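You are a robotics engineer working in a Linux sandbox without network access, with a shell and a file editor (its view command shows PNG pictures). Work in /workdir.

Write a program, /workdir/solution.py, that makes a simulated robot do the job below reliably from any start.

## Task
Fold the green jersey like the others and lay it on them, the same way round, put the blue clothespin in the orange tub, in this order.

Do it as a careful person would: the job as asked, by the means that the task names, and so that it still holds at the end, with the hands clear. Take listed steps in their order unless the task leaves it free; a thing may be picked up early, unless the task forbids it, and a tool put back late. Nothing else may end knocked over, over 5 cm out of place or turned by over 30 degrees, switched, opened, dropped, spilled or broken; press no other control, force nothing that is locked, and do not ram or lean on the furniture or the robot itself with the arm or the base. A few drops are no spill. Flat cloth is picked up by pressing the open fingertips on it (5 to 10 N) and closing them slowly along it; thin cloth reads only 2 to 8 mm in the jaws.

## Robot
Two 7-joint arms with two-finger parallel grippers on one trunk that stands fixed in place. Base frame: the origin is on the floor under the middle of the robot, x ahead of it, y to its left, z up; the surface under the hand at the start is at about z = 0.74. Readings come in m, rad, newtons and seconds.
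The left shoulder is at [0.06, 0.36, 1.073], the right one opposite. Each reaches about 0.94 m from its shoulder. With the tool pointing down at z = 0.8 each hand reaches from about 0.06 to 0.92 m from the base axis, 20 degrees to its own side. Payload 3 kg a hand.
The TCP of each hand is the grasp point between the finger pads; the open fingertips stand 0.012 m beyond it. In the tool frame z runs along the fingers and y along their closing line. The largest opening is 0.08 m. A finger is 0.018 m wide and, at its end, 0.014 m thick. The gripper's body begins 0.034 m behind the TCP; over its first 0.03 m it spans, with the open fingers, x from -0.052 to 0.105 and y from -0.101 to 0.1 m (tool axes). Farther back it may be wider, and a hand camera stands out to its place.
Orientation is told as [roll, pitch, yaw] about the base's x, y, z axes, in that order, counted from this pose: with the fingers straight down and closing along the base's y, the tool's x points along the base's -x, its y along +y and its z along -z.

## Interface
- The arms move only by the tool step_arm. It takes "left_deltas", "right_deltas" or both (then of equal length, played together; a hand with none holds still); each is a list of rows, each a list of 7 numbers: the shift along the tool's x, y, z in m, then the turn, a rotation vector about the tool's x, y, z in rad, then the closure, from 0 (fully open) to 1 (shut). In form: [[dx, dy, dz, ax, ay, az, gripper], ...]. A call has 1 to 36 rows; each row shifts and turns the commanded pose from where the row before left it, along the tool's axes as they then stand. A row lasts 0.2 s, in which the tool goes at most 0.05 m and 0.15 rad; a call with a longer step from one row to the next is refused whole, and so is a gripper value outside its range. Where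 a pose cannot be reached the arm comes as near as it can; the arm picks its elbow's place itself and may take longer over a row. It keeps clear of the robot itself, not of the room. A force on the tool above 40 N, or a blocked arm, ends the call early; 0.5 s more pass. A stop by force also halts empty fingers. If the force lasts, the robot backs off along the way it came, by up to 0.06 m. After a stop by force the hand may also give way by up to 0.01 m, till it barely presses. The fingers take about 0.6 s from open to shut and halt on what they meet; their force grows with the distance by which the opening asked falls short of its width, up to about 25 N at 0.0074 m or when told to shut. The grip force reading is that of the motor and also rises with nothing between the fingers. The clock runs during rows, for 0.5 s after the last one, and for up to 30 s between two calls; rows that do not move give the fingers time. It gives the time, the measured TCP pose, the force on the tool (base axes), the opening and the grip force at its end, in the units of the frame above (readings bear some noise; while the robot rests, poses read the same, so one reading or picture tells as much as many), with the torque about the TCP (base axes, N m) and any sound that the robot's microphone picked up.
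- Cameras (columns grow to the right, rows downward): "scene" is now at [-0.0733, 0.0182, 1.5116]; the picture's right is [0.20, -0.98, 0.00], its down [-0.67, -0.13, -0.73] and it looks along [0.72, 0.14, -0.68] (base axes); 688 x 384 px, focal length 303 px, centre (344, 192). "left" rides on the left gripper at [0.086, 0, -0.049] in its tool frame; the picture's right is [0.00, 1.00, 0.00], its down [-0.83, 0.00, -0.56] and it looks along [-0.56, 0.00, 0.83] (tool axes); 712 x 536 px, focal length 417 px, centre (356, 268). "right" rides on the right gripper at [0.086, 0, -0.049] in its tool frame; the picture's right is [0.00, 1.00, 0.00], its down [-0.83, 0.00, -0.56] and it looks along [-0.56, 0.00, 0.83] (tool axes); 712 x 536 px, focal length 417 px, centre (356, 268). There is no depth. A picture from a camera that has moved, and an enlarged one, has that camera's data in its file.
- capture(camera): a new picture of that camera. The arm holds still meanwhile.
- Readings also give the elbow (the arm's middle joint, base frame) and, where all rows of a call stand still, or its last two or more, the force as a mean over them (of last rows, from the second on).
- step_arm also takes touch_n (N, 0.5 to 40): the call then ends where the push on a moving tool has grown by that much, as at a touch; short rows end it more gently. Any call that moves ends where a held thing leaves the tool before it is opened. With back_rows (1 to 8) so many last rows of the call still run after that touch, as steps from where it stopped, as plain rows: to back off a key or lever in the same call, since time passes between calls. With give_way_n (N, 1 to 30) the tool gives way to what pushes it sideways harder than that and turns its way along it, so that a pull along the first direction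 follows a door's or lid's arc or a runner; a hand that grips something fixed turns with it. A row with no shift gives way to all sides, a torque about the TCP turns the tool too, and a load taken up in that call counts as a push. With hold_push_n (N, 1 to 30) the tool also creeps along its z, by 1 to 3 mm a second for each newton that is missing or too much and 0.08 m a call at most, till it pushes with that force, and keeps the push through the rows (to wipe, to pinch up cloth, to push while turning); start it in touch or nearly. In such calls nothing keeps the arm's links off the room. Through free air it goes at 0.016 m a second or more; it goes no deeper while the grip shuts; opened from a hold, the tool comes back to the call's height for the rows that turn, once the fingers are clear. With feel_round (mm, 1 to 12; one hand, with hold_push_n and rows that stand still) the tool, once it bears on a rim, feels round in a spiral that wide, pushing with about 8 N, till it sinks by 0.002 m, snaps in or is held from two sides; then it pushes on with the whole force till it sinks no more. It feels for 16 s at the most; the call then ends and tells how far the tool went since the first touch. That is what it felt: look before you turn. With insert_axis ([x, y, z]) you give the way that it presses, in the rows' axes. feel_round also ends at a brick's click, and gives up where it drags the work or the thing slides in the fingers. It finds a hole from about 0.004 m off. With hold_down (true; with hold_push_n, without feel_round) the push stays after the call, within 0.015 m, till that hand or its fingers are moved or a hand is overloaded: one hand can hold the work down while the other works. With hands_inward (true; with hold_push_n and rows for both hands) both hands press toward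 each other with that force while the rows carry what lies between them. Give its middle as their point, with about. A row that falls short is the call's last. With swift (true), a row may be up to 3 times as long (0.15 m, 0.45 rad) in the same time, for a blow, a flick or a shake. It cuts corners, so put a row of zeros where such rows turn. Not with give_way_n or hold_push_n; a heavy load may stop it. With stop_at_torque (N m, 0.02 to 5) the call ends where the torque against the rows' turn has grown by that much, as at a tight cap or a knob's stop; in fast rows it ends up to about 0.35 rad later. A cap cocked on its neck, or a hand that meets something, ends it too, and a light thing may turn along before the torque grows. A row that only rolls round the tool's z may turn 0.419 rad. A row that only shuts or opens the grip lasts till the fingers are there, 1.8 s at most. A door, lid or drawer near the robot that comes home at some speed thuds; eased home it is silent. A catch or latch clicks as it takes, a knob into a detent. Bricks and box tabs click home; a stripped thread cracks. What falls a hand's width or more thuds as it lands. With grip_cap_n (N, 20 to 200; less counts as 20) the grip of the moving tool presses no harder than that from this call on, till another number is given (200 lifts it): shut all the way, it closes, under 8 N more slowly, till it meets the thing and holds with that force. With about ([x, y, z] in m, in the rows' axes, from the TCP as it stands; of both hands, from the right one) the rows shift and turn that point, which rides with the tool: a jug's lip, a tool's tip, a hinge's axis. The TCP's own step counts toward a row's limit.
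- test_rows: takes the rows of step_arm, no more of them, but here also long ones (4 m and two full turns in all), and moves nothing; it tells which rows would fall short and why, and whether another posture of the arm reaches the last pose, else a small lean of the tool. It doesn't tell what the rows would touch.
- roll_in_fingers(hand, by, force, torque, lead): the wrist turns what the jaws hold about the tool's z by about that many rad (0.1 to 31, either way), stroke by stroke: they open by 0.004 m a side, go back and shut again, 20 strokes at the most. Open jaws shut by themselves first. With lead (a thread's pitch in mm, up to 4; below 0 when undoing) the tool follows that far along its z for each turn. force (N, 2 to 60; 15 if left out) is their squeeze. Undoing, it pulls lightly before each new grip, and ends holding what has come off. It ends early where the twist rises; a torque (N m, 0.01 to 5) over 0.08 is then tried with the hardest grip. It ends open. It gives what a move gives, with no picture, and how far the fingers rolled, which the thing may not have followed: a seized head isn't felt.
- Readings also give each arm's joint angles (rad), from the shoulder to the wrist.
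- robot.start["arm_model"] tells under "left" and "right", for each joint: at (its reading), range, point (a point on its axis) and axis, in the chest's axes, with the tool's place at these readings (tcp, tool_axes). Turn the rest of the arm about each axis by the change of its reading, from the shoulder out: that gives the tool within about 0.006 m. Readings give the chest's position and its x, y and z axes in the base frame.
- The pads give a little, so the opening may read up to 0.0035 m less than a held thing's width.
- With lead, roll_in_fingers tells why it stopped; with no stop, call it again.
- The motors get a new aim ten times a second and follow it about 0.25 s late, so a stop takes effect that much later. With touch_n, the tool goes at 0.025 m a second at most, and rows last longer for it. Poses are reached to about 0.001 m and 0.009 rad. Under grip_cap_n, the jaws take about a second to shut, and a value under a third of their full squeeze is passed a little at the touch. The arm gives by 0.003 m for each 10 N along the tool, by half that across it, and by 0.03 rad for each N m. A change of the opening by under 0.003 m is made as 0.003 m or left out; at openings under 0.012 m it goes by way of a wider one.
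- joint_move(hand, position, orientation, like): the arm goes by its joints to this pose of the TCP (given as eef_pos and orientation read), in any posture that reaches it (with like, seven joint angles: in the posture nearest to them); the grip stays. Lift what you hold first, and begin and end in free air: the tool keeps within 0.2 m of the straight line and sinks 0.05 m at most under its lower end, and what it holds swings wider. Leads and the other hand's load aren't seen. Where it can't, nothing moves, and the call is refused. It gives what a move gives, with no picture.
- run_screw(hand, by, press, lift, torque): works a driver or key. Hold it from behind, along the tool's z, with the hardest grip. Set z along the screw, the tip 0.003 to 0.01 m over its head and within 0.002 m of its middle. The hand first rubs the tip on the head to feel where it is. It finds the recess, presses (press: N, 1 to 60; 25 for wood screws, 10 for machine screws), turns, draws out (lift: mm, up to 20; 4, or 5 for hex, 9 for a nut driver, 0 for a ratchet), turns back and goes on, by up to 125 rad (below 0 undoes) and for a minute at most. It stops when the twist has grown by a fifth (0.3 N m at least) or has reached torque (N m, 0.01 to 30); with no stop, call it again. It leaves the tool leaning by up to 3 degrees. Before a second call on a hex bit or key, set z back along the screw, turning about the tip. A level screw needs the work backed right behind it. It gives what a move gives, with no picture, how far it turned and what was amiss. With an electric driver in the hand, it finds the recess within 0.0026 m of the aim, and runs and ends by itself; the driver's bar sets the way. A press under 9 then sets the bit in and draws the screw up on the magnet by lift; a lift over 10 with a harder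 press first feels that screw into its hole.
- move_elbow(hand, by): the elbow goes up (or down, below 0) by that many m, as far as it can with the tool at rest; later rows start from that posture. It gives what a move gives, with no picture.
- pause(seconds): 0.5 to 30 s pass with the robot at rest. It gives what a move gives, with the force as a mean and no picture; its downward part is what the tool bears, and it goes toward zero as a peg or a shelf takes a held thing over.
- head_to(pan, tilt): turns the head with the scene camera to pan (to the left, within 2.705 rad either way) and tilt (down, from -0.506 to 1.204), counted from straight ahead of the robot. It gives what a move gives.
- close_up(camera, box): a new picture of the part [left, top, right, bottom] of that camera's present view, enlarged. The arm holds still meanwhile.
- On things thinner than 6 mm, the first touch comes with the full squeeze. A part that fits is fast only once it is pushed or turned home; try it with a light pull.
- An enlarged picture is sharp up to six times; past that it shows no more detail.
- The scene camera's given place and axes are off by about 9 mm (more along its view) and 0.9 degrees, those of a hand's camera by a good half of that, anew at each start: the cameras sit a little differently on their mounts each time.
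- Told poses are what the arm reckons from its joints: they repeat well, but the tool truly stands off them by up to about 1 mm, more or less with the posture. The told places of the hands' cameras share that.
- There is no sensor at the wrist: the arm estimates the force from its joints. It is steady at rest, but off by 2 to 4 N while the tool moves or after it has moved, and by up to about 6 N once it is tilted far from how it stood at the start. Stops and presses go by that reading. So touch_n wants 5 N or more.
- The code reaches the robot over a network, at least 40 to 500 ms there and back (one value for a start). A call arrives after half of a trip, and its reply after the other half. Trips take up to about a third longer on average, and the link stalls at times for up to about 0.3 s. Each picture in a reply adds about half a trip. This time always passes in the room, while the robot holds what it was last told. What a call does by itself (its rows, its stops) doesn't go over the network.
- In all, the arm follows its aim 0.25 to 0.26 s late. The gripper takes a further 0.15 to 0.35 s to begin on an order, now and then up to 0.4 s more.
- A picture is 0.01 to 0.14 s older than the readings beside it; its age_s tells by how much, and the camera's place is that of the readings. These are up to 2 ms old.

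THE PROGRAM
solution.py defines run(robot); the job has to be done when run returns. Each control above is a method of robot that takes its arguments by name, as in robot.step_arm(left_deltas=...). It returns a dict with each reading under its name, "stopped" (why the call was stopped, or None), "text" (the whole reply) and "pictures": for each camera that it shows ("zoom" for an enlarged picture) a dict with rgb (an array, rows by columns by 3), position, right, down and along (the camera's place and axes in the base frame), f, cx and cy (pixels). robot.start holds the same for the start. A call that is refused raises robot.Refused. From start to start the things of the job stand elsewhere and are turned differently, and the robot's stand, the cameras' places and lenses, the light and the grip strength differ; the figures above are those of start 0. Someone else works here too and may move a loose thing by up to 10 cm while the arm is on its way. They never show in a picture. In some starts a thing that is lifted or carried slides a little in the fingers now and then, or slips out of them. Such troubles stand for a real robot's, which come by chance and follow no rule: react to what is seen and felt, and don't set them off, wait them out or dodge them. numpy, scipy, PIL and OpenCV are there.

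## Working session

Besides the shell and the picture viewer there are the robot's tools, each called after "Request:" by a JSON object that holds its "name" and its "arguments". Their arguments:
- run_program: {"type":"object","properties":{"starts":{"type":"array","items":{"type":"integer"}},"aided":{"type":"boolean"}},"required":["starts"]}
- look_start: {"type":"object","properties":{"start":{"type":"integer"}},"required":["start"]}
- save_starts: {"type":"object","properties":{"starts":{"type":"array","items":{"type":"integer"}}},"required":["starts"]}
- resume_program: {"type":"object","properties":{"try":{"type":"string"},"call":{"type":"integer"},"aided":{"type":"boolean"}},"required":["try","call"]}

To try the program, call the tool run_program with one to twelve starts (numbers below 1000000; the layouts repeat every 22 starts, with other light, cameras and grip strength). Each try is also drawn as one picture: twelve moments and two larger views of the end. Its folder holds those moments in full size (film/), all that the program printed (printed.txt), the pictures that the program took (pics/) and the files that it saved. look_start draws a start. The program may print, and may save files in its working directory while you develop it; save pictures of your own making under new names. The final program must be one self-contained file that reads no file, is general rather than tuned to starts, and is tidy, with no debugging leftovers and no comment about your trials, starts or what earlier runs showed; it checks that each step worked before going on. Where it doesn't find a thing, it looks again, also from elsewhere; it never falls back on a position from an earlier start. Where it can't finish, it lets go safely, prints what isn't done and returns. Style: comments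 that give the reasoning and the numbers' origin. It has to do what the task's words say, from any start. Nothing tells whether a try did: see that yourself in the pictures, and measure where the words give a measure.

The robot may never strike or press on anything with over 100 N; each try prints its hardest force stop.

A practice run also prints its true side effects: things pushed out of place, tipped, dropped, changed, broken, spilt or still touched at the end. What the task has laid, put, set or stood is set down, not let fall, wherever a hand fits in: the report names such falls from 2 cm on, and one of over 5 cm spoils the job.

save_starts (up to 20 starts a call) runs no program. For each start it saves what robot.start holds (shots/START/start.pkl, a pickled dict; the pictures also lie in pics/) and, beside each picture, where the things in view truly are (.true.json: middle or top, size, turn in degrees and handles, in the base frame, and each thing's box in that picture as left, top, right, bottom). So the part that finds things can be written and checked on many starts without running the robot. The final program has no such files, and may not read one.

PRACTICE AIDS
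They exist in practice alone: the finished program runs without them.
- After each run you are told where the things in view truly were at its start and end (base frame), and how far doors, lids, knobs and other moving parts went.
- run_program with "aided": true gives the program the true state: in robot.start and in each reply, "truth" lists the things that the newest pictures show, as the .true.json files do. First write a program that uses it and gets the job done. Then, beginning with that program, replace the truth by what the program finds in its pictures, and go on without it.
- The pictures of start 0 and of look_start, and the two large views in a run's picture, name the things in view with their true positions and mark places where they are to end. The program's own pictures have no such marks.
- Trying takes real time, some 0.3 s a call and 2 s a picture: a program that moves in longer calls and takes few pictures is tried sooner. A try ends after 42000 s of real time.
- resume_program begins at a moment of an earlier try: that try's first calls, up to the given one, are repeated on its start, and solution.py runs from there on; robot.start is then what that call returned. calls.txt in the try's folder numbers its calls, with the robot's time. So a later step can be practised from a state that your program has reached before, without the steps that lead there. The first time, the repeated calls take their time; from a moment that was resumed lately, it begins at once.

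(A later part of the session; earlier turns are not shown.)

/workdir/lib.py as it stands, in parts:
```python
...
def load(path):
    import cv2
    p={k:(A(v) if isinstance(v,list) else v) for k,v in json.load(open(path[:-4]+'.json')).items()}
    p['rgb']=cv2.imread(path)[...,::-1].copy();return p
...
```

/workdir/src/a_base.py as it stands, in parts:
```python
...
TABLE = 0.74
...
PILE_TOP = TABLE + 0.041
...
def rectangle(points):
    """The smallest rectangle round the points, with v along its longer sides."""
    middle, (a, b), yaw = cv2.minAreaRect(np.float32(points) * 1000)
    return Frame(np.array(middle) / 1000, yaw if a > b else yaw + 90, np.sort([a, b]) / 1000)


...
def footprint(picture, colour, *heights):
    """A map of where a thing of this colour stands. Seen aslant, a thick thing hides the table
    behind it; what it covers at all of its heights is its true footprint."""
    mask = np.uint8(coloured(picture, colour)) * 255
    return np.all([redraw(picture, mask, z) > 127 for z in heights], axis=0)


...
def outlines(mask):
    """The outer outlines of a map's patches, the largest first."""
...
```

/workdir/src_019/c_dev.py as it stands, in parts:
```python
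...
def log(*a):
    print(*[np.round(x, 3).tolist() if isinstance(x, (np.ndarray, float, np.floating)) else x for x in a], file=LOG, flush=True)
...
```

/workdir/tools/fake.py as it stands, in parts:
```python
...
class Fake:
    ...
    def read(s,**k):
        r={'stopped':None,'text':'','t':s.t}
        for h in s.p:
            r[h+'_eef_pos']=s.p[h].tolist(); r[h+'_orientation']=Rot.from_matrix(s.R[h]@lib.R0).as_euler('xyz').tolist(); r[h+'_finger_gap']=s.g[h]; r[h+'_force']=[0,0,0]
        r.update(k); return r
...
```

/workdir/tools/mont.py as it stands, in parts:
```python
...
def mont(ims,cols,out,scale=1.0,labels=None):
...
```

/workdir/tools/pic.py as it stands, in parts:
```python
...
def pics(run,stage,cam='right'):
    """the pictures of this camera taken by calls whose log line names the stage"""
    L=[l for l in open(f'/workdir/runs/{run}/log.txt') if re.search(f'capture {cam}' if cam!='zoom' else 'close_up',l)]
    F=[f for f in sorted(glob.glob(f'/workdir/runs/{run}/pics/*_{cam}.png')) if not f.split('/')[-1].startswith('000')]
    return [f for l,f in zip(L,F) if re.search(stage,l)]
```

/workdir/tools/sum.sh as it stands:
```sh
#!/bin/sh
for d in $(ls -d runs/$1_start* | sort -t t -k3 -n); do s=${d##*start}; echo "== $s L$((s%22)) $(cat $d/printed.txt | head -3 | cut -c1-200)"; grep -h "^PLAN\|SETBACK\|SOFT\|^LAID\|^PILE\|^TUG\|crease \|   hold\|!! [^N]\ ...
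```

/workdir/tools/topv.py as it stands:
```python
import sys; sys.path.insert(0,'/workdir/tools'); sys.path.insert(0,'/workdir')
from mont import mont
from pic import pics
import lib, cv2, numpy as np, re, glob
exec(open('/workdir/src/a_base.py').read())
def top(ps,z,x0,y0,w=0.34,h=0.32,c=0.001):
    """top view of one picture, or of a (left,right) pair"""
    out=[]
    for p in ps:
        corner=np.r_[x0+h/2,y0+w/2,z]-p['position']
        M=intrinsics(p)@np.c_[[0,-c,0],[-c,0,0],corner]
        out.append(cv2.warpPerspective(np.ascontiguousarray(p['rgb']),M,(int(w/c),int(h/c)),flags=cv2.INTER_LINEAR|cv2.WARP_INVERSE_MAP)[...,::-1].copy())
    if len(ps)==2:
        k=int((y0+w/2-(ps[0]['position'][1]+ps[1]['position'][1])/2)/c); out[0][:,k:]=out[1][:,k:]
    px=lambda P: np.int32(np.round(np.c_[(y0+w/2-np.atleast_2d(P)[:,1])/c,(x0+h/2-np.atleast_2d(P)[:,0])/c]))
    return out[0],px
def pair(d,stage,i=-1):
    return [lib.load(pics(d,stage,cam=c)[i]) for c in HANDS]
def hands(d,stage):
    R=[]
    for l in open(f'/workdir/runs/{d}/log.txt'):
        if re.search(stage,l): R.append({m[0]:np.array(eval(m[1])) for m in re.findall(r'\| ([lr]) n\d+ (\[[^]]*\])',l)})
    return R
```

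Request:
{"name": "run_program", "arguments": {"starts": [330,333,335,337,340,341,342,343,344,347,348,350], "aided": true}}

```text
start 330: the program ran to its end; ended at 349 s after 172 calls; force stops 0; side effects: none; picture: runs/022_start330/film.png
truly, at the start (base frame, m): green soccer jersey middle [0.737, 0.064, 0.766], its own corners (two of the hem, then the upper outer ends) [[0.693, 0.024, 0.746], [0.702, 0.076, 0.742], [0.757, 0.036, 0.741], [0.686, 0.201, 0.747]], the middle of its top edge [0.761, 0.114, 0.742], 20% lying open; blue clothespin middle [0.827, 0.355, 0.748], turned -49.0 degrees; pin tub top [0.6, 0.336, 0.744], turned -81.0 degrees; folded red soccer jersey middle [0.786, -0.261, 0.771], turned -69.0 degrees; folded blue soccer jersey middle [0.799, -0.26, 0.75], turned -72.0 degrees
truly, at the end (base frame, m): green soccer jersey middle [0.785, -0.268, 0.794], its own corners (two of the hem, then the upper outer ends) [[0.873, -0.194, 0.786], [0.897, -0.242, 0.79], [0.835, -0.304, 0.79], [0.829, -0.304, 0.802]], the middle of its top edge [0.877, -0.206, 0.801], 26% lying open; blue clothespin middle [0.59, 0.335, 0.752], turned -81.0 degrees; pin tub top [0.6, 0.34, 0.744], turned -81.0 degrees; orange tub middle [0.6, 0.34, 0.76], turned -81.0 degrees; yellow clothespin middle [0.631, 0.345, 0.752], turned -84.0 degrees

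start 333: the program ran to its end; ended at 429 s after 163 calls; force stops 0; side effects: none; picture: runs/022_start333/film.png
truly, at the start (base frame, m): green soccer jersey middle [0.737, -0.136, 0.766], its own corners (two of the hem, then the upper outer ends) [[0.693, -0.176, 0.746], [0.702, -0.124, 0.742], [0.757, -0.164, 0.741], [0.686, 0.001, 0.747]], the middle of its top edge [0.761, -0.086, 0.742], 20% lying open; blue clothespin middle [0.836, 0.167, 0.748], turned -96.0 degrees; pin tub top [0.653, 0.225, 0.744], turned -94.0 degrees; orange tub middle [0.653, 0.225, 0.76], turned -94.0 degrees; yellow clothespin middle [0.676, 0.223, 0.752], turned -98.0 degrees; folded red soccer jersey middle [0.76, -0.486, 0.771], turned -76.0 degrees; folded blue soccer jersey middle [0.774, -0.484, 0.75], turned -78.0 degrees
truly, at the end (base frame, m): green soccer jersey middle [0.745, -0.488, 0.793], its own corners (two of the hem, then the upper outer ends) [[0.843, -0.392, 0.792], [0.859, -0.491, 0.794], [0.758, -0.492, 0.787], [0.762, -0.514, 0.792]], the middle of its top edge [0.847, -0.44, 0.795], 27% lying open; blue clothespin middle [0.645, 0.213, 0.752], turned 86.0 degrees; pin tub top [0.655, 0.218, 0.744], turned -93.0 degrees

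start 335: the program ran to its end; ended at 259 s after 136 calls; force stops 0; side effects: pin tub was pushed out of place; picture: runs/022_start335/film.png
truly, at the start (base frame, m): green soccer jersey middle [0.737, -0.136, 0.766], its own corners (two of the hem, then the upper outer ends) [[0.693, -0.176, 0.746], [0.702, -0.124, 0.742], [0.757, -0.164, 0.741], [0.686, 0.001, 0.747]], the middle of its top edge [0.761, -0.086, 0.742], 20% lying open; blue clothespin middle [0.736, 0.189, 0.748], turned -74.0 degrees; pin tub top [0.627, 0.229, 0.744], turned -83.0 degrees; orange tub middle [0.627, 0.229, 0.76], turned -83.0 degrees; yellow clothespin middle [0.65, 0.231, 0.752], turned -87.0 degrees; folded red soccer jersey middle [0.715, -0.478, 0.771], turned -60.0 degrees; folded blue soccer jersey middle [0.727, -0.479, 0.75], turned -63.0 degrees
truly, at the end (base frame, m): green soccer jersey middle [0.671, 0.086, 0.758], its own corners (two of the hem, then the upper outer ends) [[0.767, 0.115, 0.751], [0.676, -0.181, 0.75], [0.66, 0.049, 0.741], [0.772, 0.248, 0.741]], the middle of its top edge [0.59, 0.166, 0.741], 35% lying open; blue clothespin middle [0.73, 0.368, 0.748], turned -74.0 degrees; pin tub top [0.628, 0.227, 0.755], turned -84.0 degrees; folded red soccer jersey middle [0.715, -0.478, 0.771], turned -60.0 degrees; orange tub middle [0.626, 0.229, 0.771], turned -84.0 degrees
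Attempt 1 at the fold: the second side fold is crooked.
Attempt 2 at the fold: the shoulder was not found.
Not done: fold the jersey and lay it on the pile (the jersey did not come out neat).
Not done: the jersey, and the clothespin, which comes after it.

start 337: the program ran to its end; ended at 374 s after 161 calls; force stops 0; side effects: none; picture: runs/022_start337/film.png
truly, at the start (base frame, m): green soccer jersey middle [0.737, -0.136, 0.766], its own corners (two of the hem, then the upper outer ends) [[0.693, -0.176, 0.746], [0.702, -0.124, 0.742], [0.757, -0.164, 0.741], [0.686, 0.001, 0.747]], the middle of its top edge [0.761, -0.086, 0.742], 20% lying open; blue clothespin middle [0.747, 0.258, 0.748], turned -59.0 degrees; pin tub top [0.608, 0.244, 0.744], turned -117.0 degrees; orange tub middle [0.608, 0.244, 0.76], turned -117.0 degrees; yellow clothespin middle [0.629, 0.233, 0.752], turned -121.0 degrees; folded red soccer jersey middle [0.692, -0.508, 0.771], turned -77.0 degrees
truly, at the end (base frame, m): green soccer jersey middle [0.68, -0.508, 0.794], its own corners (two of the hem, then the upper outer ends) [[0.781, -0.424, 0.786], [0.803, -0.517, 0.792], [0.694, -0.552, 0.789], [0.627, -0.444, 0.79]], the middle of its top edge [0.787, -0.475, 0.786], 27% lying open; blue clothespin middle [0.597, 0.252, 0.752], turned 62.0 degrees; pin tub top [0.605, 0.244, 0.744], turned -118.0 degrees; folded red soccer jersey middle [0.687, -0.488, 0.771], turned -76.0 degrees; orange tub middle [0.605, 0.244, 0.76], turned -118.0 degrees

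start 340: the program ran to its end; ended at 310 s after 145 calls; force stops 0; side effects: none; picture: runs/022_start340/film.png
truly, at the start (base frame, m): green soccer jersey middle [0.737, -0.236, 0.766], its own corners (two of the hem, then the upper outer ends) [[0.693, -0.276, 0.746], [0.702, -0.224, 0.742], [0.757, -0.264, 0.741], [0.686, -0.099, 0.747]], the middle of its top edge [0.761, -0.186, 0.742], 20% lying open; blue clothespin middle [0.802, 0.174, 0.748], turned -86.0 degrees; pin tub top [0.663, 0.102, 0.744], turned -93.0 degrees; folded red soccer jersey middle [0.798, -0.638, 0.771], turned -62.0 degrees; folded blue soccer jersey middle [0.811, -0.64, 0.75], turned -65.0 degrees
truly, at the end (base frame, m): green soccer jersey middle [0.643, -0.053, 0.754], its own corners (two of the hem, then the upper outer ends) [[0.66, -0.17, 0.747], [0.595, -0.158, 0.75], [0.566, -0.066, 0.749], [0.669, -0.077, 0.753]], the middle of its top edge [0.639, -0.162, 0.75], 25% lying open; blue clothespin middle [0.803, 0.35, 0.748], turned -86.0 degrees; pin tub top [0.662, 0.094, 0.744], turned -94.0 degrees
Attempt 1 at the fold: the left hand fell short of its aim.
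Attempt 2 at the fold: the right hand fell short of its aim.
Not done: fold the jersey and lay it on the pile (the jersey did not come out neat).
Not done: the jersey, and the clothespin, which comes after it.

start 341: the program ran to its end; ended at 425 s after 180 calls; force stops 0; side effects: none; picture: runs/022_start341/film.png
truly, at the start (base frame, m): green soccer jersey middle [0.737, -0.036, 0.766], its own corners (two of the hem, then the upper outer ends) [[0.693, -0.076, 0.746], [0.702, -0.024, 0.742], [0.757, -0.064, 0.741], [0.686, 0.101, 0.747]], the middle of its top edge [0.761, 0.014, 0.742], 20% lying open; blue clothespin middle [0.819, 0.251, 0.748], turned -72.0 degrees; pin tub top [0.677, 0.35, 0.744], turned -62.0 degrees; orange tub middle [0.677, 0.35, 0.76], turned -62.0 degrees; yellow clothespin middle [0.697, 0.361, 0.752], turned -66.0 degrees
truly, at the end (base frame, m): green soccer jersey middle [0.842, -0.365, 0.793], its own corners (two of the hem, then the upper outer ends) [[0.953, -0.337, 0.787], [0.907, -0.463, 0.783], [0.786, -0.471, 0.774], [0.879, -0.397, 0.788]], the middle of its top edge [0.952, -0.39, 0.779], 29% lying open; blue clothespin middle [0.657, 0.338, 0.752], turned -63.0 degrees; pin tub top [0.669, 0.346, 0.744], turned -62.0 degrees; orange tub middle [0.669, 0.346, 0.76], turned -62.0 degrees; yellow clothespin middle [0.693, 0.359, 0.752], turned -66.0 degrees

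start 342: the program ran to its end; ended at 368 s after 163 calls; force stops 0; side effects: none; picture: runs/022_start342/film.png
truly, at the start (base frame, m): green soccer jersey middle [0.737, -0.236, 0.766], its own corners (two of the hem, then the upper outer ends) [[0.693, -0.276, 0.746], [0.702, -0.224, 0.742], [0.757, -0.264, 0.741], [0.686, -0.099, 0.747]], the middle of its top edge [0.761, -0.186, 0.742], 20% lying open; blue clothespin middle [0.757, 0.04, 0.748], turned -59.0 degrees; pin tub top [0.632, 0.192, 0.744], turned -92.0 degrees; orange tub middle [0.632, 0.192, 0.76], turned -92.0 degrees; yellow clothespin middle [0.655, 0.191, 0.752], turned -96.0 degrees
truly, at the end (base frame, m): green soccer jersey middle [0.769, -0.639, 0.793], its own corners (two of the hem, then the upper outer ends) [[0.89, -0.585, 0.793], [0.891, -0.705, 0.789], [0.753, -0.665, 0.786], [0.78, -0.558, 0.792]], the middle of its top edge [0.882, -0.636, 0.79], 27% lying open; blue clothespin middle [0.631, 0.191, 0.752], turned -90.0 degrees; pin tub top [0.639, 0.192, 0.744], turned -90.0 degrees

start 343: the program ran to its end; ended at 312 s after 130 calls; force stops 0; side effects: none; picture: runs/022_start343/film.png
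truly, at the start (base frame, m): green soccer jersey middle [0.737, -0.436, 0.766], its own corners (two of the hem, then the upper outer ends) [[0.693, -0.476, 0.746], [0.702, -0.424, 0.742], [0.757, -0.464, 0.741], [0.686, -0.299, 0.747]], the middle of its top edge [0.761, -0.386, 0.742], 20% lying open; blue clothespin middle [0.722, -0.023, 0.748], turned -95.0 degrees; pin tub top [0.66, -0.169, 0.744], turned -82.0 degrees; orange tub middle [0.66, -0.169, 0.76], turned -82.0 degrees; yellow clothespin middle [0.683, -0.165, 0.752], turned -86.0 degrees
truly, at the end (base frame, m): green soccer jersey middle [0.7, -0.032, 0.761], its own corners (two of the hem, then the upper outer ends) [[0.717, -0.135, 0.741], [0.709, -0.045, 0.742], [0.662, -0.026, 0.741], [0.768, -0.131, 0.741]], the middle of its top edge [0.685, -0.096, 0.743], 21% lying open; blue clothespin middle [0.547, -0.656, 0.748], turned -95.0 degrees; pin tub top [0.667, -0.162, 0.752], turned -83.0 degrees
Attempt 1 at the fold: the jersey is not folded to the size of the others.
Attempt 2 at the fold: the jersey does not hang from the hand.
Not done: fold the jersey and lay it on the pile (the jersey did not come out neat).
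Not done: the jersey, and the clothespin, which comes after it.

start 344: the program ran to its end; ended at 299 s after 138 calls; force stops 0; side effects: pin tub was pushed out of place; clothespin yellow was pushed out of place; picture: runs/022_start344/film.png
truly, at the start (base frame, m): green soccer jersey middle [0.787, -0.186, 0.766], its own corners (two of the hem, then the upper outer ends) [[0.743, -0.226, 0.746], [0.752, -0.174, 0.742], [0.807, -0.214, 0.741], [0.736, -0.049, 0.747]], the middle of its top edge [0.811, -0.136, 0.742], 20% lying open; blue clothespin middle [0.828, 0.182, 0.748], turned -117.0 degrees; pin tub top [0.688, 0.09, 0.744], turned -125.0 degrees; orange tub middle [0.688, 0.09, 0.76], turned -125.0 degrees; yellow clothespin middle [0.706, 0.077, 0.752], turned -129.0 degrees
truly, at the end (base frame, m): green soccer jersey middle [0.754, 0.056, 0.759], its own corners (two of the hem, then the upper outer ends) [[0.724, -0.067, 0.742], [0.716, -0.012, 0.774], [0.748, 0.062, 0.772], [0.767, -0.093, 0.742]], the middle of its top edge [0.742, -0.026, 0.787], 22% lying open; blue clothespin middle [0.83, 0.381, 0.748], turned -117.0 degrees; pin tub top [0.689, 0.088, 0.76], turned -122.0 degrees
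Attempt 1 at the fold: the left hand fell short of its aim.
Attempt 2 at the fold: the jersey does not hang from the hand.
Not done: fold the jersey and lay it on the pile (the jersey did not come out neat).
Not done: the jersey, and the clothespin, which comes after it.

start 347: the program ran to its end; ended at 325 s after 164 calls; force stops 0; side effects: none; picture: runs/022_start347/film.png
truly, at the start (base frame, m): green soccer jersey middle [0.737, -0.036, 0.766], its own corners (two of the hem, then the upper outer ends) [[0.693, -0.076, 0.746], [0.702, -0.024, 0.742], [0.757, -0.064, 0.741], [0.686, 0.101, 0.747]], the middle of its top edge [0.761, 0.014, 0.742], 20% lying open; blue clothespin middle [0.729, 0.319, 0.748], turned -85.0 degrees; pin tub top [0.607, 0.344, 0.744], turned -116.0 degrees; orange tub middle [0.607, 0.344, 0.76], turned -116.0 degrees; yellow clothespin middle [0.627, 0.334, 0.752], turned -120.0 degrees; folded red soccer jersey middle [0.758, -0.332, 0.771], turned -118.0 degrees; folded blue soccer jersey middle [0.763, -0.338, 0.75], turned -121.0 degrees
truly, at the end (base frame, m): green soccer jersey middle [0.742, -0.327, 0.793], its own corners (two of the hem, then the upper outer ends) [[0.873, -0.321, 0.789], [0.834, -0.4, 0.791], [0.762, -0.364, 0.789], [0.727, -0.358, 0.801]], the middle of its top edge [0.854, -0.354, 0.79], 27% lying open; blue clothespin middle [0.594, 0.349, 0.752], turned -116.0 degrees; pin tub top [0.604, 0.341, 0.744], turned -117.0 degrees; orange tub middle [0.604, 0.341, 0.76], turned -117.0 degrees; yellow clothespin middle [0.63, 0.328, 0.752], turned -120.0 degrees

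start 348: the program ran to its end; ended at 489 s after 213 calls; force stops 0; side effects: none; picture: runs/022_start348/film.png
truly, at the start (base frame, m): green soccer jersey middle [0.737, -0.236, 0.766], its own corners (two of the hem, then the upper outer ends) [[0.693, -0.276, 0.746], [0.702, -0.224, 0.742], [0.757, -0.264, 0.741], [0.686, -0.099, 0.747]], the middle of its top edge [0.761, -0.186, 0.742], 20% lying open; blue clothespin middle [0.765, 0.176, 0.748], turned -65.0 degrees; pin tub top [0.618, 0.143, 0.744], turned -82.0 degrees; orange tub middle [0.618, 0.143, 0.76], turned -82.0 degrees; yellow clothespin middle [0.641, 0.146, 0.752], turned -86.0 degrees; folded red soccer jersey middle [0.692, -0.54, 0.771], turned -74.0 degrees
truly, at the end (base frame, m): green soccer jersey middle [0.693, 0.023, 0.762], its own corners (two of the hem, then the upper outer ends) [[0.692, -0.231, 0.742], [0.669, 0.0, 0.754], [0.667, 0.167, 0.741], [0.689, -0.018, 0.741]], the middle of its top edge [0.655, 0.117, 0.744], 26% lying open; blue clothespin middle [0.761, 0.338, 0.748], turned -63.0 degrees; pin tub top [0.622, 0.141, 0.748], turned -80.0 degrees; folded red soccer jersey middle [0.693, -0.537, 0.771], turned -73.0 degrees
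Attempt 1 at the fold: the jersey is not folded to the size of the others.
Attempt 2 at the fold: the jersey was not taken by a tip.
Not done: fold the jersey and lay it on the pile (the jersey did not come out neat).
Not done: the jersey, and the clothespin, which comes after it.

start 350: the program ran to its end; ended at 228 s after 120 calls; force stops 0; side effects: pin tub was pushed out of place; clothespin yellow was pushed out of place; picture: runs/022_start350/film.png
truly, at the start (base frame, m): green soccer jersey middle [0.787, -0.286, 0.766], its own corners (two of the hem, then the upper outer ends) [[0.743, -0.326, 0.746], [0.752, -0.274, 0.742], [0.807, -0.314, 0.741], [0.736, -0.149, 0.747]], the middle of its top edge [0.811, -0.236, 0.742], 20% lying open; blue clothespin middle [0.799, 0.132, 0.748], turned -46.0 degrees; pin tub top [0.674, 0.028, 0.744], turned -70.0 degrees; orange tub middle [0.674, 0.028, 0.76], turned -70.0 degrees; yellow clothespin middle [0.696, 0.035, 0.752], turned -74.0 degrees
truly, at the end (base frame, m): green soccer jersey middle [0.75, -0.008, 0.756], its own corners (two of the hem, then the upper outer ends) [[0.809, -0.052, 0.741], [0.708, -0.273, 0.746], [0.828, 0.071, 0.744], [0.754, 0.11, 0.741]], the middle of its top edge [0.772, 0.061, 0.742], 30% lying open; blue clothespin middle [0.798, 0.279, 0.748], turned -46.0 degrees; pin tub top [0.674, 0.043, 0.756], turned -69.0 degrees
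Attempt 1 at the fold: the shoulder is out of reach.
Attempt 2 at the fold: the shoulder was not found.
Not done: fold the jersey and lay it on the pile (the jersey did not come out neat).
Not done: the jersey, and the clothespin, which comes after it.
```

```bash
cd /workdir; sed -i 's/\^PLAN/^PLAN\\|^FLAWS\\|^BUNDLE/' tools/sum.sh; tools/sum.sh 022 300 | cut -c1-290
```

```text
== 330 L0 
FLAWS the first side fold is crooked [0.018, 0.012, -0.0]
FLAWS the second side fold is crooked [-0.006, -0.004, 0.002, 0.006, 0.016]
BUNDLE F(0.631,0.091 -92.7 0.206x0.237) [0.202, 0.229] out 0.004 corner 0.009
LAID [0.006, 0.008] -0.831 [0.204, 0.232] [0.202, 0.23] out 0.008 corner 0.018
PILE laid F(0.619,-0.288 25.3 0.202x0.230) [('red ', [0.614, -0.288, 0.771], 24.0), ('blue', [0.627, -0.289, 0.75], 22.0)] green [0.62, -0.295, 0.795] None 0.816
LAID [0.005, 0.008] -1.18 [0.205, 0.232] [0.202, 0.23] out 0.009 corner 0.018
PILE laid F(0.619,-0.288 25.3 0.202x0.230) [('red ', [0.614, -0.288, 0.771], 24.0), ('blue', [0.627, -0.289, 0.75], 22.0)] green [0.621, -0.295, 0.794] None 0.816
LAID [0.003, 0.001] 2.59 [0.207, 0.229] [0.202, 0.23] out 0.008 corner 0.016
PILE laid F(0.791,-0.262 21.3 0.202x0.230) [('red ', [0.775, -0.263, 0.771], 26.0), ('blue', [0.788, -0.264, 0.75], 24.0)] green [0.785, -0.268, 0.794] None 0.814
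== 333 L3 
FLAWS the first side fold is crooked [0.012, 0.011, -0.015]
FLAWS the second side fold is crooked [0.008, -0.006, -0.002, 0.004, 0.013]
BUNDLE F(0.638,0.012 -101.2 0.223x0.241) [0.208, 0.234] out 0.006 corner 0.008
LAID [0.004, -0.007] -1.627 [0.228, 0.246] [0.208, 0.234] out 0.004 corner 0.021
PILE laid F(0.607,-0.323 25.5 0.208x0.234) [('red ', [0.609, -0.32, 0.771], 25.0), ('blue', [0.621, -0.322, 0.75], 23.0)] green [0.599, -0.332, 0.794] None 0.817
LAID [0.003, -0.007] -1.976 [0.228, 0.246] [0.208, 0.234] out 0.003 corner 0.019
PILE laid F(0.607,-0.323 25.5 0.208x0.234) [('red ', [0.609, -0.32, 0.771], 25.0), ('blue', [0.621, -0.322, 0.75], 23.0)] green [0.6, -0.332, 0.794] None 0.817
LAID [-0.006, -0.009] 0.249 [0.224, 0.241] [0.208, 0.234] out 0.004 corner 0.017
PILE laid F(0.759,-0.488 14.0 0.208x0.234) [('red ', [0.754, -0.475, 0.771], 16.0), ('blue', [0.768, -0.473, 0.75], 14.0)] green [0.745, -0.488, 0.793] None 0.814
== 335 L5 Attempt 1 at the fold: the second side fold is crooked.
Attempt 2 at the fold: the shoulder was not found.
Not done: fold the jersey and lay it on the pile (the jersey did not come out neat).
FLAWS the first side fold is crooked [-0.018, 0.018, 0.016]
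FLAWS the second side fold is crooked [0.044, -0.006, -0.014, -0.02, 0.022]
SETBACK the second side fold is crooked
SETBACK the shoulder was not found
SETBACK the jersey did not come out neat
== 337 L7 
FLAWS the first side fold is crooked [0.014, 0.01, -0.002]
FLAWS the second side fold is crooked [-0.005, 0.003, 0.003, 0.01, 0.01]
BUNDLE F(0.631,0.022 -89.3 0.219x0.238) [0.205, 0.23] out 0.004 corner 0.011
LAID [0.007, -0.005] -0.549 [0.22, 0.238] [0.205, 0.231] out 0.006 corner 0.014
PILE laid F(0.615,-0.294 25.3 0.205x0.231) [('red ', [0.612, -0.297, 0.771], 25.0), ('blue', [0.625, -0.3, 0.75], 23.0)] green [0.605, -0.313, 0.795] None 0.822
LAID [0.007, -0.004] -0.549 [0.22, 0.239] [0.205, 0.231] out 0.006 corner 0.015
PILE laid F(0.615,-0.294 25.3 0.205x0.231) [('red ', [0.612, -0.297, 0.771], 25.0), ('blue', [0.625, -0.3, 0.75], 23.0)] green [0.605, -0.313, 0.795] None 0.822
LAID [-0.007, -0.002] -1.275 [0.22, 0.236] [0.205, 0.231] out 0.008 corner 0.018
PILE laid F(0.696,-0.506 12.7 0.205x0.231) [('red ', [0.687, -0.488, 0.771], 14.0), ('blue', [0.701, -0.486, 0.75], 12.0)] green [0.68, -0.508, 0.794] None 0.823
== 340 L10 Attempt 1 at the fold: the left hand fell short of its aim.
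Attempt 2 at the fold: the right hand fell short of its aim.
Not done: fold the jersey and lay it on the pile (the jersey did not come out neat).
FLAWS the first side fold is crooked [0.008, 0.012, -0.007]
FLAWS the second side fold is crooked [0.005, 0.005, 0.007, 0.004, 0.011]
BUNDLE F(0.640,0.029 -91.3 0.225x0.237) [0.207, 0.233] out 0.004 corner 0.015
#110 take_bundle/pinch   real 246 t 235.3 | l n3 [0.7294, -0.0615, 0.7618]  gap 0.0211  | r n3 [0.5513, -0.0589, 0.7623]  gap 0.0201  !! stopped in row 2 (right hand): the held thing left the tool; the commanded pose is now the measured one ['stopped in row 2 (right hand): the held thing l
#113 take_bundle/pinch   real 266 t 241.8 | l n3 [0.7259, -0.0594, 0.7627]  gap 0.0171  | r n3 [0.5542, -0.0557, 0.7624]  gap 0.0223  !! stopped in row 2 (right hand): the held thing left the tool; the commanded pose is now the measured one ['stopped in row 2 (right hand): the held thing l
#115 take_bundle/pinch   real 75 t 249.6 | l n5 [0.7255, -0.0585, 0.8104]  gap 0.08  | r n5 [0.5563, -0.0542, 0.804]  gap 0.08  !! None ['left hand out of reach, approached as far as the arm can: row 1 (row 1: the arm would meet the other arm; short by 0.01 m and 0.0 rad)']
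SETBACK the left hand fell short of its aim
#116 lay_aside/release   real 67 t 251.0 | l n3 [0.7248, -0.0585, 0.8392]  gap 0.045  | r n3 [0.5565, -0.0546, 0.8217]  gap 0.045  !! None ['right hand out of reach, approached as far as the arm can: row 2 (row 2: the arm would meet the other arm; short by 0.013 m and 0.0 rad)']
SETBACK the left hand fell short of its aim
#118 let_go/release   real 3 t 253.7 | r n3 [0.5566, -0.0545, 0.8652]  gap 0.045  !! None ['right hand out of reach, approached as far as the arm can: row 3 (row 3: the arm would meet the other arm; short by 0.016 m and 0.0 rad)']
#119 return_pile/drag_pile   real 4 t 254.9 | r n11 [0.5566, -0.0543, 0.8653]  gap 0.052  !! None ['right hand out of reach, approached as far as the arm can: row 1 (row 1: the arm would meet the other arm; short by 0.046 m and 0.14 rad)']
SETBACK the right hand fell short of its aim
#120 lay_aside/release   real 5 t 256.8 | l n3 [0.7258, -0.0586, 0.9594]  gap 0.045  | r n3 [0.5563, -0.0544, 0.9217]  gap 0.045  !! None ['right hand out of reach, approached as far as the arm can: row 3 (row 3: the arm would meet the other arm; short by 0.004 m and 0.0 rad)']
SETBACK the jersey did not come out neat
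== 341 L11 
FLAWS the first side fold is crooked [-0.006, 0.015, 0.006]
FLAWS the second side fold is crooked [0.011, -0.003, 0.005, 0.0, 0.014]
BUNDLE F(0.660,0.031 -89.3 0.234x0.225) [0.197, 0.221] out 0.007 corner 0.014
LAID [0.005, 0.01] -2.353 [0.229, 0.219] [0.196, 0.221] out 0.01 corner 0.025
PILE laid F(0.611,-0.289 24.1 0.196x0.221) [('red ', [0.613, -0.288, 0.771], 24.0), ('blue', [0.626, -0.29, 0.75], 22.0)] green [0.621, -0.292, 0.794] None 0.815
LAID [0.005, 0.01] -1.818 [0.23, 0.22] [0.196, 0.221] out 0.005 corner 0.025
PILE laid F(0.611,-0.289 24.1 0.196x0.221) [('red ', [0.613, -0.288, 0.771], 24.0), ('blue', [0.626, -0.29, 0.75], 22.0)] green [0.622, -0.292, 0.794] None 0.816
LAID [0.001, 0.007] -0.616 [0.231, 0.217] [0.196, 0.221] out 0.009 corner 0.023
PILE laid F(0.838,-0.361 -16.5 0.196x0.221) [('red ', [0.836, -0.354, 0.771], -15.0), ('blue', [0.843, -0.367, 0.75], -17.0)] green [0.842, -0.365, 0.793] None 0.816
SETBACK the pin came down on the rim
== 342 L12 
FLAWS the first side fold is crooked [-0.002, 0.013, 0.013]
FLAWS the second side fold is crooked [0.014, 0.002, -0.004, -0.002, 0.015]
BUNDLE F(0.630,0.029 -87.3 0.215x0.232) [0.2, 0.223] out 0.009 corner 0.009
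LAID [0.011, -0.002] 1.608 [0.212, 0.23] [0.2, 0.225] out 0.01 corner 0.014
PILE laid F(0.613,-0.288 23.4 0.200x0.225) [('red ', [0.614, -0.287, 0.771], 23.0), ('blue', [0.626, -0.288, 0.75], 21.0)] green [0.61, -0.299, 0.793] None 0.817
LAID [0.01, -0.001] 1.608 [0.212, 0.23] [0.2, 0.225] out 0.01 corner 0.014
PILE laid F(0.613,-0.288 23.4 0.200x0.225) [('red ', [0.614, -0.287, 0.771], 23.0), ('blue', [0.626, -0.288, 0.75], 21.0)] green [0.61, -0.299, 0.793] None 0.816
LAID [-0.001, -0.002] 3.13 [0.21, 0.234] [0.2, 0.225] out 0.011 corner 0.017
PILE laid F(0.781,-0.643 -0.3 0.200x0.225) [('red ', [0.777, -0.628, 0.771], 0.0), ('blue', [0.786, -0.636, 0.75], -2.0)] green [0.769, -0.639, 0.793] None 0.816
== 343 L13 Attempt 1 at the fold: the jersey is not folded to the size of the others.
Attempt 2 at the fold: the jersey does not hang from the hand.
Not done: fold the jersey and lay it on the pile (the jersey did not come out neat).
FLAWS the first side fold is crooked [0.004, 0.011, 0.002]
FLAWS the second side fold is crooked [0.009, -0.003, -0.001, 0.006, 0.012]
BUNDLE F(0.631,0.037 -93.4 0.203x0.234) [0.199, 0.194] out 0.005 corner 0.008
SETBACK the jersey is not folded to the size of the others
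SETBACK the jersey does not hang from the hand
SETBACK the jersey did not come out neat
== 344 L14 Attempt 1 at the fold: the left hand fell short of its aim.
Attempt 2 at the fold: the jersey does not hang from the hand.
Not done: fold the jersey and lay it on the pile (the jersey did not come out neat).
FLAWS the first side fold is crooked [-0.018, 0.005, -0.013]
FLAWS the second side fold is crooked [0.001, 0.006, 0.0, -0.012, 0.005]
#103 fold_in_half/through   real 146 t 227.2 | l n10 [0.7682, -0.0483, 0.7793]  gap 0.0039  | r n10 [0.5914, -0.0419, 0.7757]  gap 0.0039  !! None ['left hand out of reach, approached as far as the arm can: row 10 (row 10: the arm would meet the other arm; short by 0.003 m and 0.017 rad)']
#104 fold_in_half/release   real 56 t 228.9 | l n5 [0.7677, -0.0797, 0.7809]  gap 0.03  | r n5 [0.5886, -0.0965, 0.7772]  gap 0.03  !! None ['left hand out of reach, approached as far as the arm can: row 3 (row 3: the arm would meet the other arm; short by 0.021 m and 0.0 rad)']
SETBACK the left hand fell short of its aim
#106 lay_aside/rest   real 4 t 231.9 | l n25 [0.7572, -0.0594, 0.9302]  gap 0.045  | r n25 [0.5891, -0.0978, 0.919]  gap 0.045  !! None ['right hand out of reach, approached as far as the arm can: row 3 (row 3: the arm would meet the other arm; short by 0.015 m and 0.122 rad)']
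SETBACK the left hand fell short of its aim
SETBACK the jersey does not hang from the hand
SETBACK the jersey did not come out neat
== 347 L17 
FLAWS the first side fold is crooked [0.016, 0.012, -0.008]
FLAWS the second side fold is crooked [0.004, -0.009, -0.0, 0.006, 0.011]
BUNDLE F(0.637,0.084 -92.0 0.218x0.241) [0.209, 0.235] out 0.004 corner 0.009
LAID [0.006, -0.001] 1.226 [0.216, 0.241] [0.208, 0.235] out 0.005 corner 0.021
PILE laid F(0.609,-0.297 23.0 0.208x0.235) [('red ', [0.609, -0.299, 0.771], 24.0), ('blue', [0.622, -0.3, 0.75], 21.0)] green [0.605, -0.307, 0.794] None 0.815
LAID [0.005, -0.0] 1.501 [0.216, 0.241] [0.208, 0.235] out 0.006 corner 0.02
PILE laid F(0.609,-0.297 23.0 0.208x0.235) [('red ', [0.609, -0.299, 0.771], 24.0), ('blue', [0.622, -0.3, 0.75], 21.0)] green [0.605, -0.307, 0.794] None 0.815
LAID [0.005, -0.01] 7.817 [0.219, 0.237] [0.208, 0.235] out 0.008 corner 0.019
PILE laid F(0.759,-0.330 -28.0 0.208x0.235) [('red ', [0.748, -0.322, 0.771], -20.0), ('blue', [0.755, -0.331, 0.75], -22.0)] green [0.742, -0.327, 0.793] None 0.813
== 348 L18 Attempt 1 at the fold: the jersey is not folded to the size of the others.
Attempt 2 at the fold: the jersey was not taken by a tip.
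Not done: fold the jersey and lay it on the pile (the jersey did not come out neat).
FLAWS the first side fold is crooked [-0.002, 0.011, -0.02]
FLAWS the second side fold is crooked [-0.0, 0.0, 0.01, -0.008, 0.008]
BUNDLE F(0.645,0.024 -93.4 0.237x0.241) [0.209, 0.234] out 0.007 corner 0.019
#135 take_bundle/pinch   real 162 t 301.3 | l n3 [0.7355, -0.0703, 0.7612]  gap 0.0202  | r n3 [0.546, -0.0588, 0.7622]  gap 0.0202  !! stopped in row 2 (right hand): the held thing left the tool; the commanded pose is now the measured one ['stopped in row 2 (right hand): the held thing le
#138 take_bundle/pinch   real 151 t 308.3 | l n3 [0.7317, -0.0679, 0.762]  gap 0.0248  | r n3 [0.5491, -0.0554, 0.7623]  gap 0.0245  !! stopped in row 2 (left hand): the held thing left the tool; the commanded pose is now the measured one ['stopped in row 2 (left hand): the held thing left
LAID [-0.003, 0.075] -5.691 [0.238, 0.196] [0.208, 0.234] out 0.005 corner 0.032
PILE laid F(0.612,-0.299 25.2 0.208x0.234) [('red ', [0.612, -0.303, 0.771], 25.0), ('blue', [0.625, -0.305, 0.75], 23.0)] green [0.69, -0.268, 0.79] None 0.82
LAID [-0.002, 0.076] -6.67 [0.237, 0.197] [0.208, 0.234] out 0.005 corner 0.033
PILE laid F(0.612,-0.299 25.2 0.208x0.234) [('red ', [0.612, -0.303, 0.771], 25.0), ('blue', [0.625, -0.305, 0.75], 23.0)] green [0.691, -0.267, 0.789] None 0.82
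SETBACK the jersey is not folded to the size of the others
SETBACK the jersey was not taken by a tip
SETBACK the jersey did not come out neat
== 350 L20 Attempt 1 at the fold: the shoulder is out of reach.
Attempt 2 at the fold: the shoulder was not found.
Not done: fold the jersey and lay it on the pile (the jersey did not come out neat).
SETBACK the shoulder is out of reach
SETBACK the shoulder was not found
SETBACK the jersey did not come out neat
```

```bash
cd /workdir; cat > /tmp/m.py <<'EOF'
import sys; exec(open('/workdir/tools/topv.py').read())
R=sys.argv[1]
ims=[];labs=[]
for d in sorted(glob.glob(f'runs/{R}_*')):
    r=d[5:]
    P=pics(r,'side_view/look'); L=[l for l in open(d+'/log.txt')]
    k=-1; todo=[]
    for l in L:
        if 'side_view/look' in l and 'capture' in l: k+=1
        if l.startswith(('BUNDLE','LAID')): todo.append((k,l[0]))
    if len(todo)>2: todo=[todo[0],todo[-2],todo[-1]]
    for k,t in todo:
        p=lib.load(P[k]); z={'B':TABLE+0.010,'L':PILE_TOP+0.012}[t]
        m=footprint(p,'green',z); o=outlines(m)[0]; b=rectangle(o)
        im,px=top([p],z,*b.origin,0.32,0.31); ims.append(im); labs.append(f'{r[-3:]} {t}')
mont(ims,6,'view/a.png',0.85,labs)
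EOF
cp /tmp/m.py tools/ends.py; python3 tools/ends.py 022
```

```text
(no output)
```

View /workdir/view/a.png

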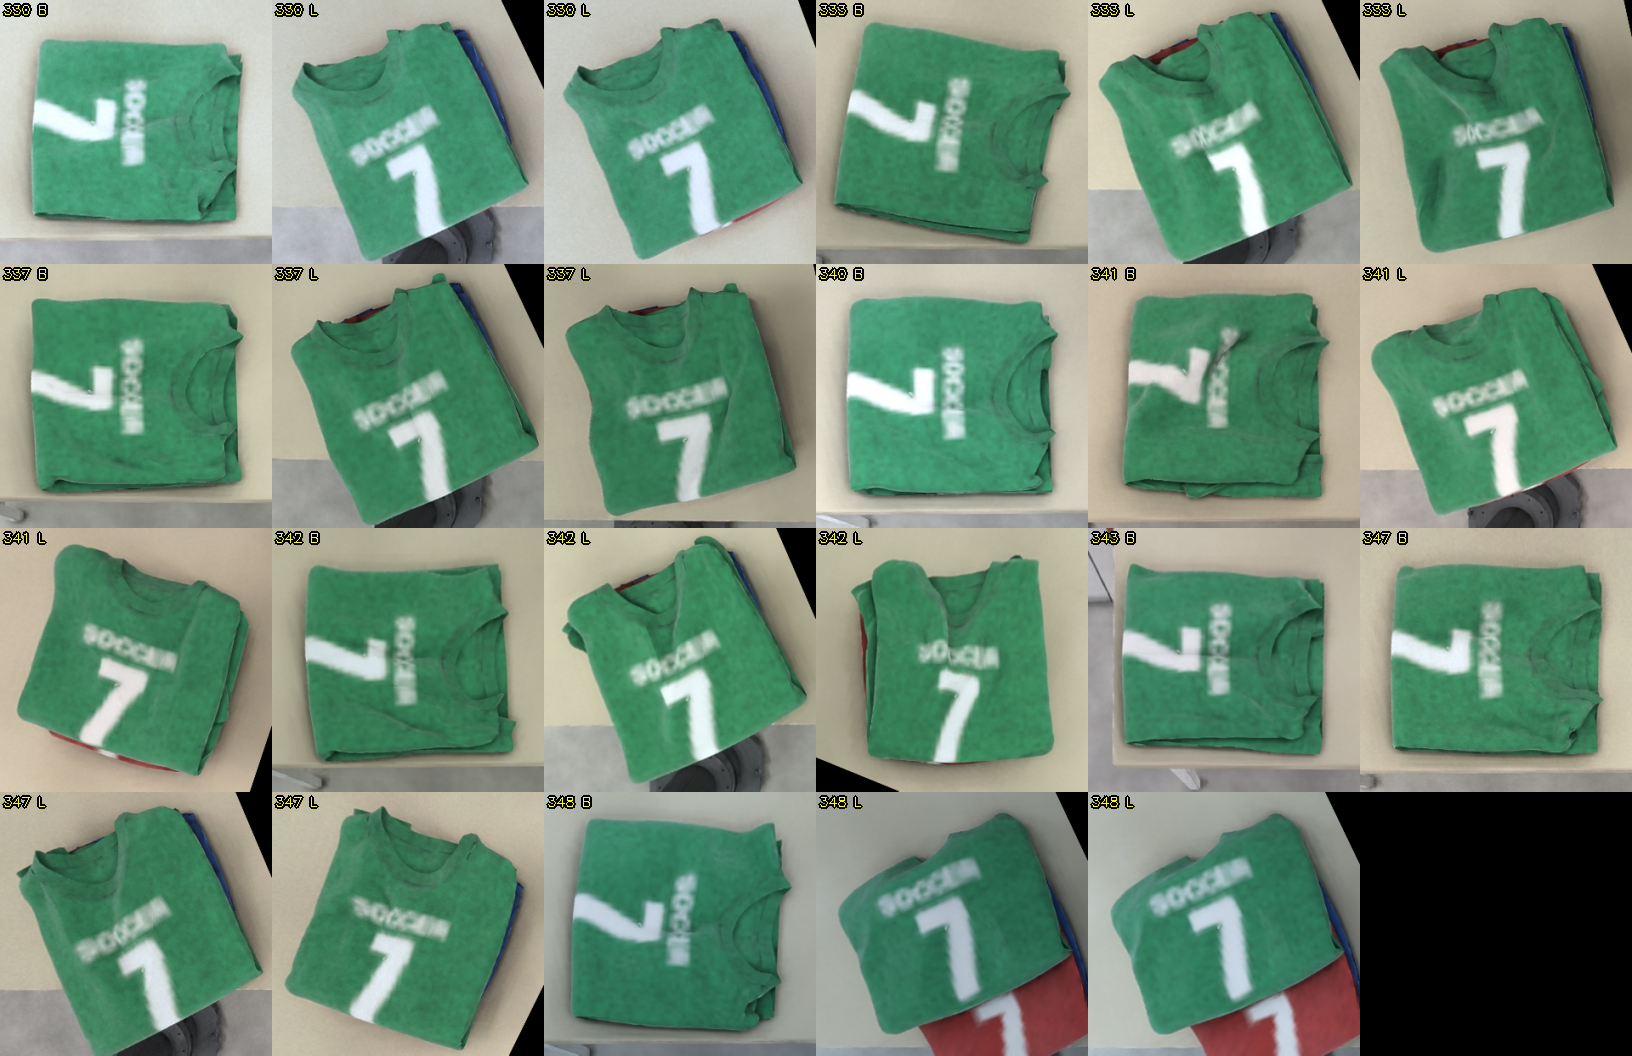

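```bash
cd /workdir; cat > /tmp/m.py <<'EOF'
exec(open('/workdir/tools/topv.py').read())
ims=[];labs=[]
for s in (330,333,337,342):
    P=pics(f'022_start{s}','snap','zoom')
    for f in (P[0],P[1],P[-1]): ims.append(cv2.imread(f)); labs.append(str(s))
mont(ims,3,'view/a.png',0.7,labs)
ims=[];labs=[]
for s in (335,343,344,348,350):
    for f in sorted(glob.glob(f'runs/022_start{s}/top*.png')):
        if 'fold' in f.split('/')[-1] and 'near' not in f: continue
        ims.append(f); labs.append(f'{s} '+f.split('/')[-1][3:-4])
mont(ims,8,'view/b.png',0.7,labs)
EOF
python3 /tmp/m.py
```

```text
(no output)
```

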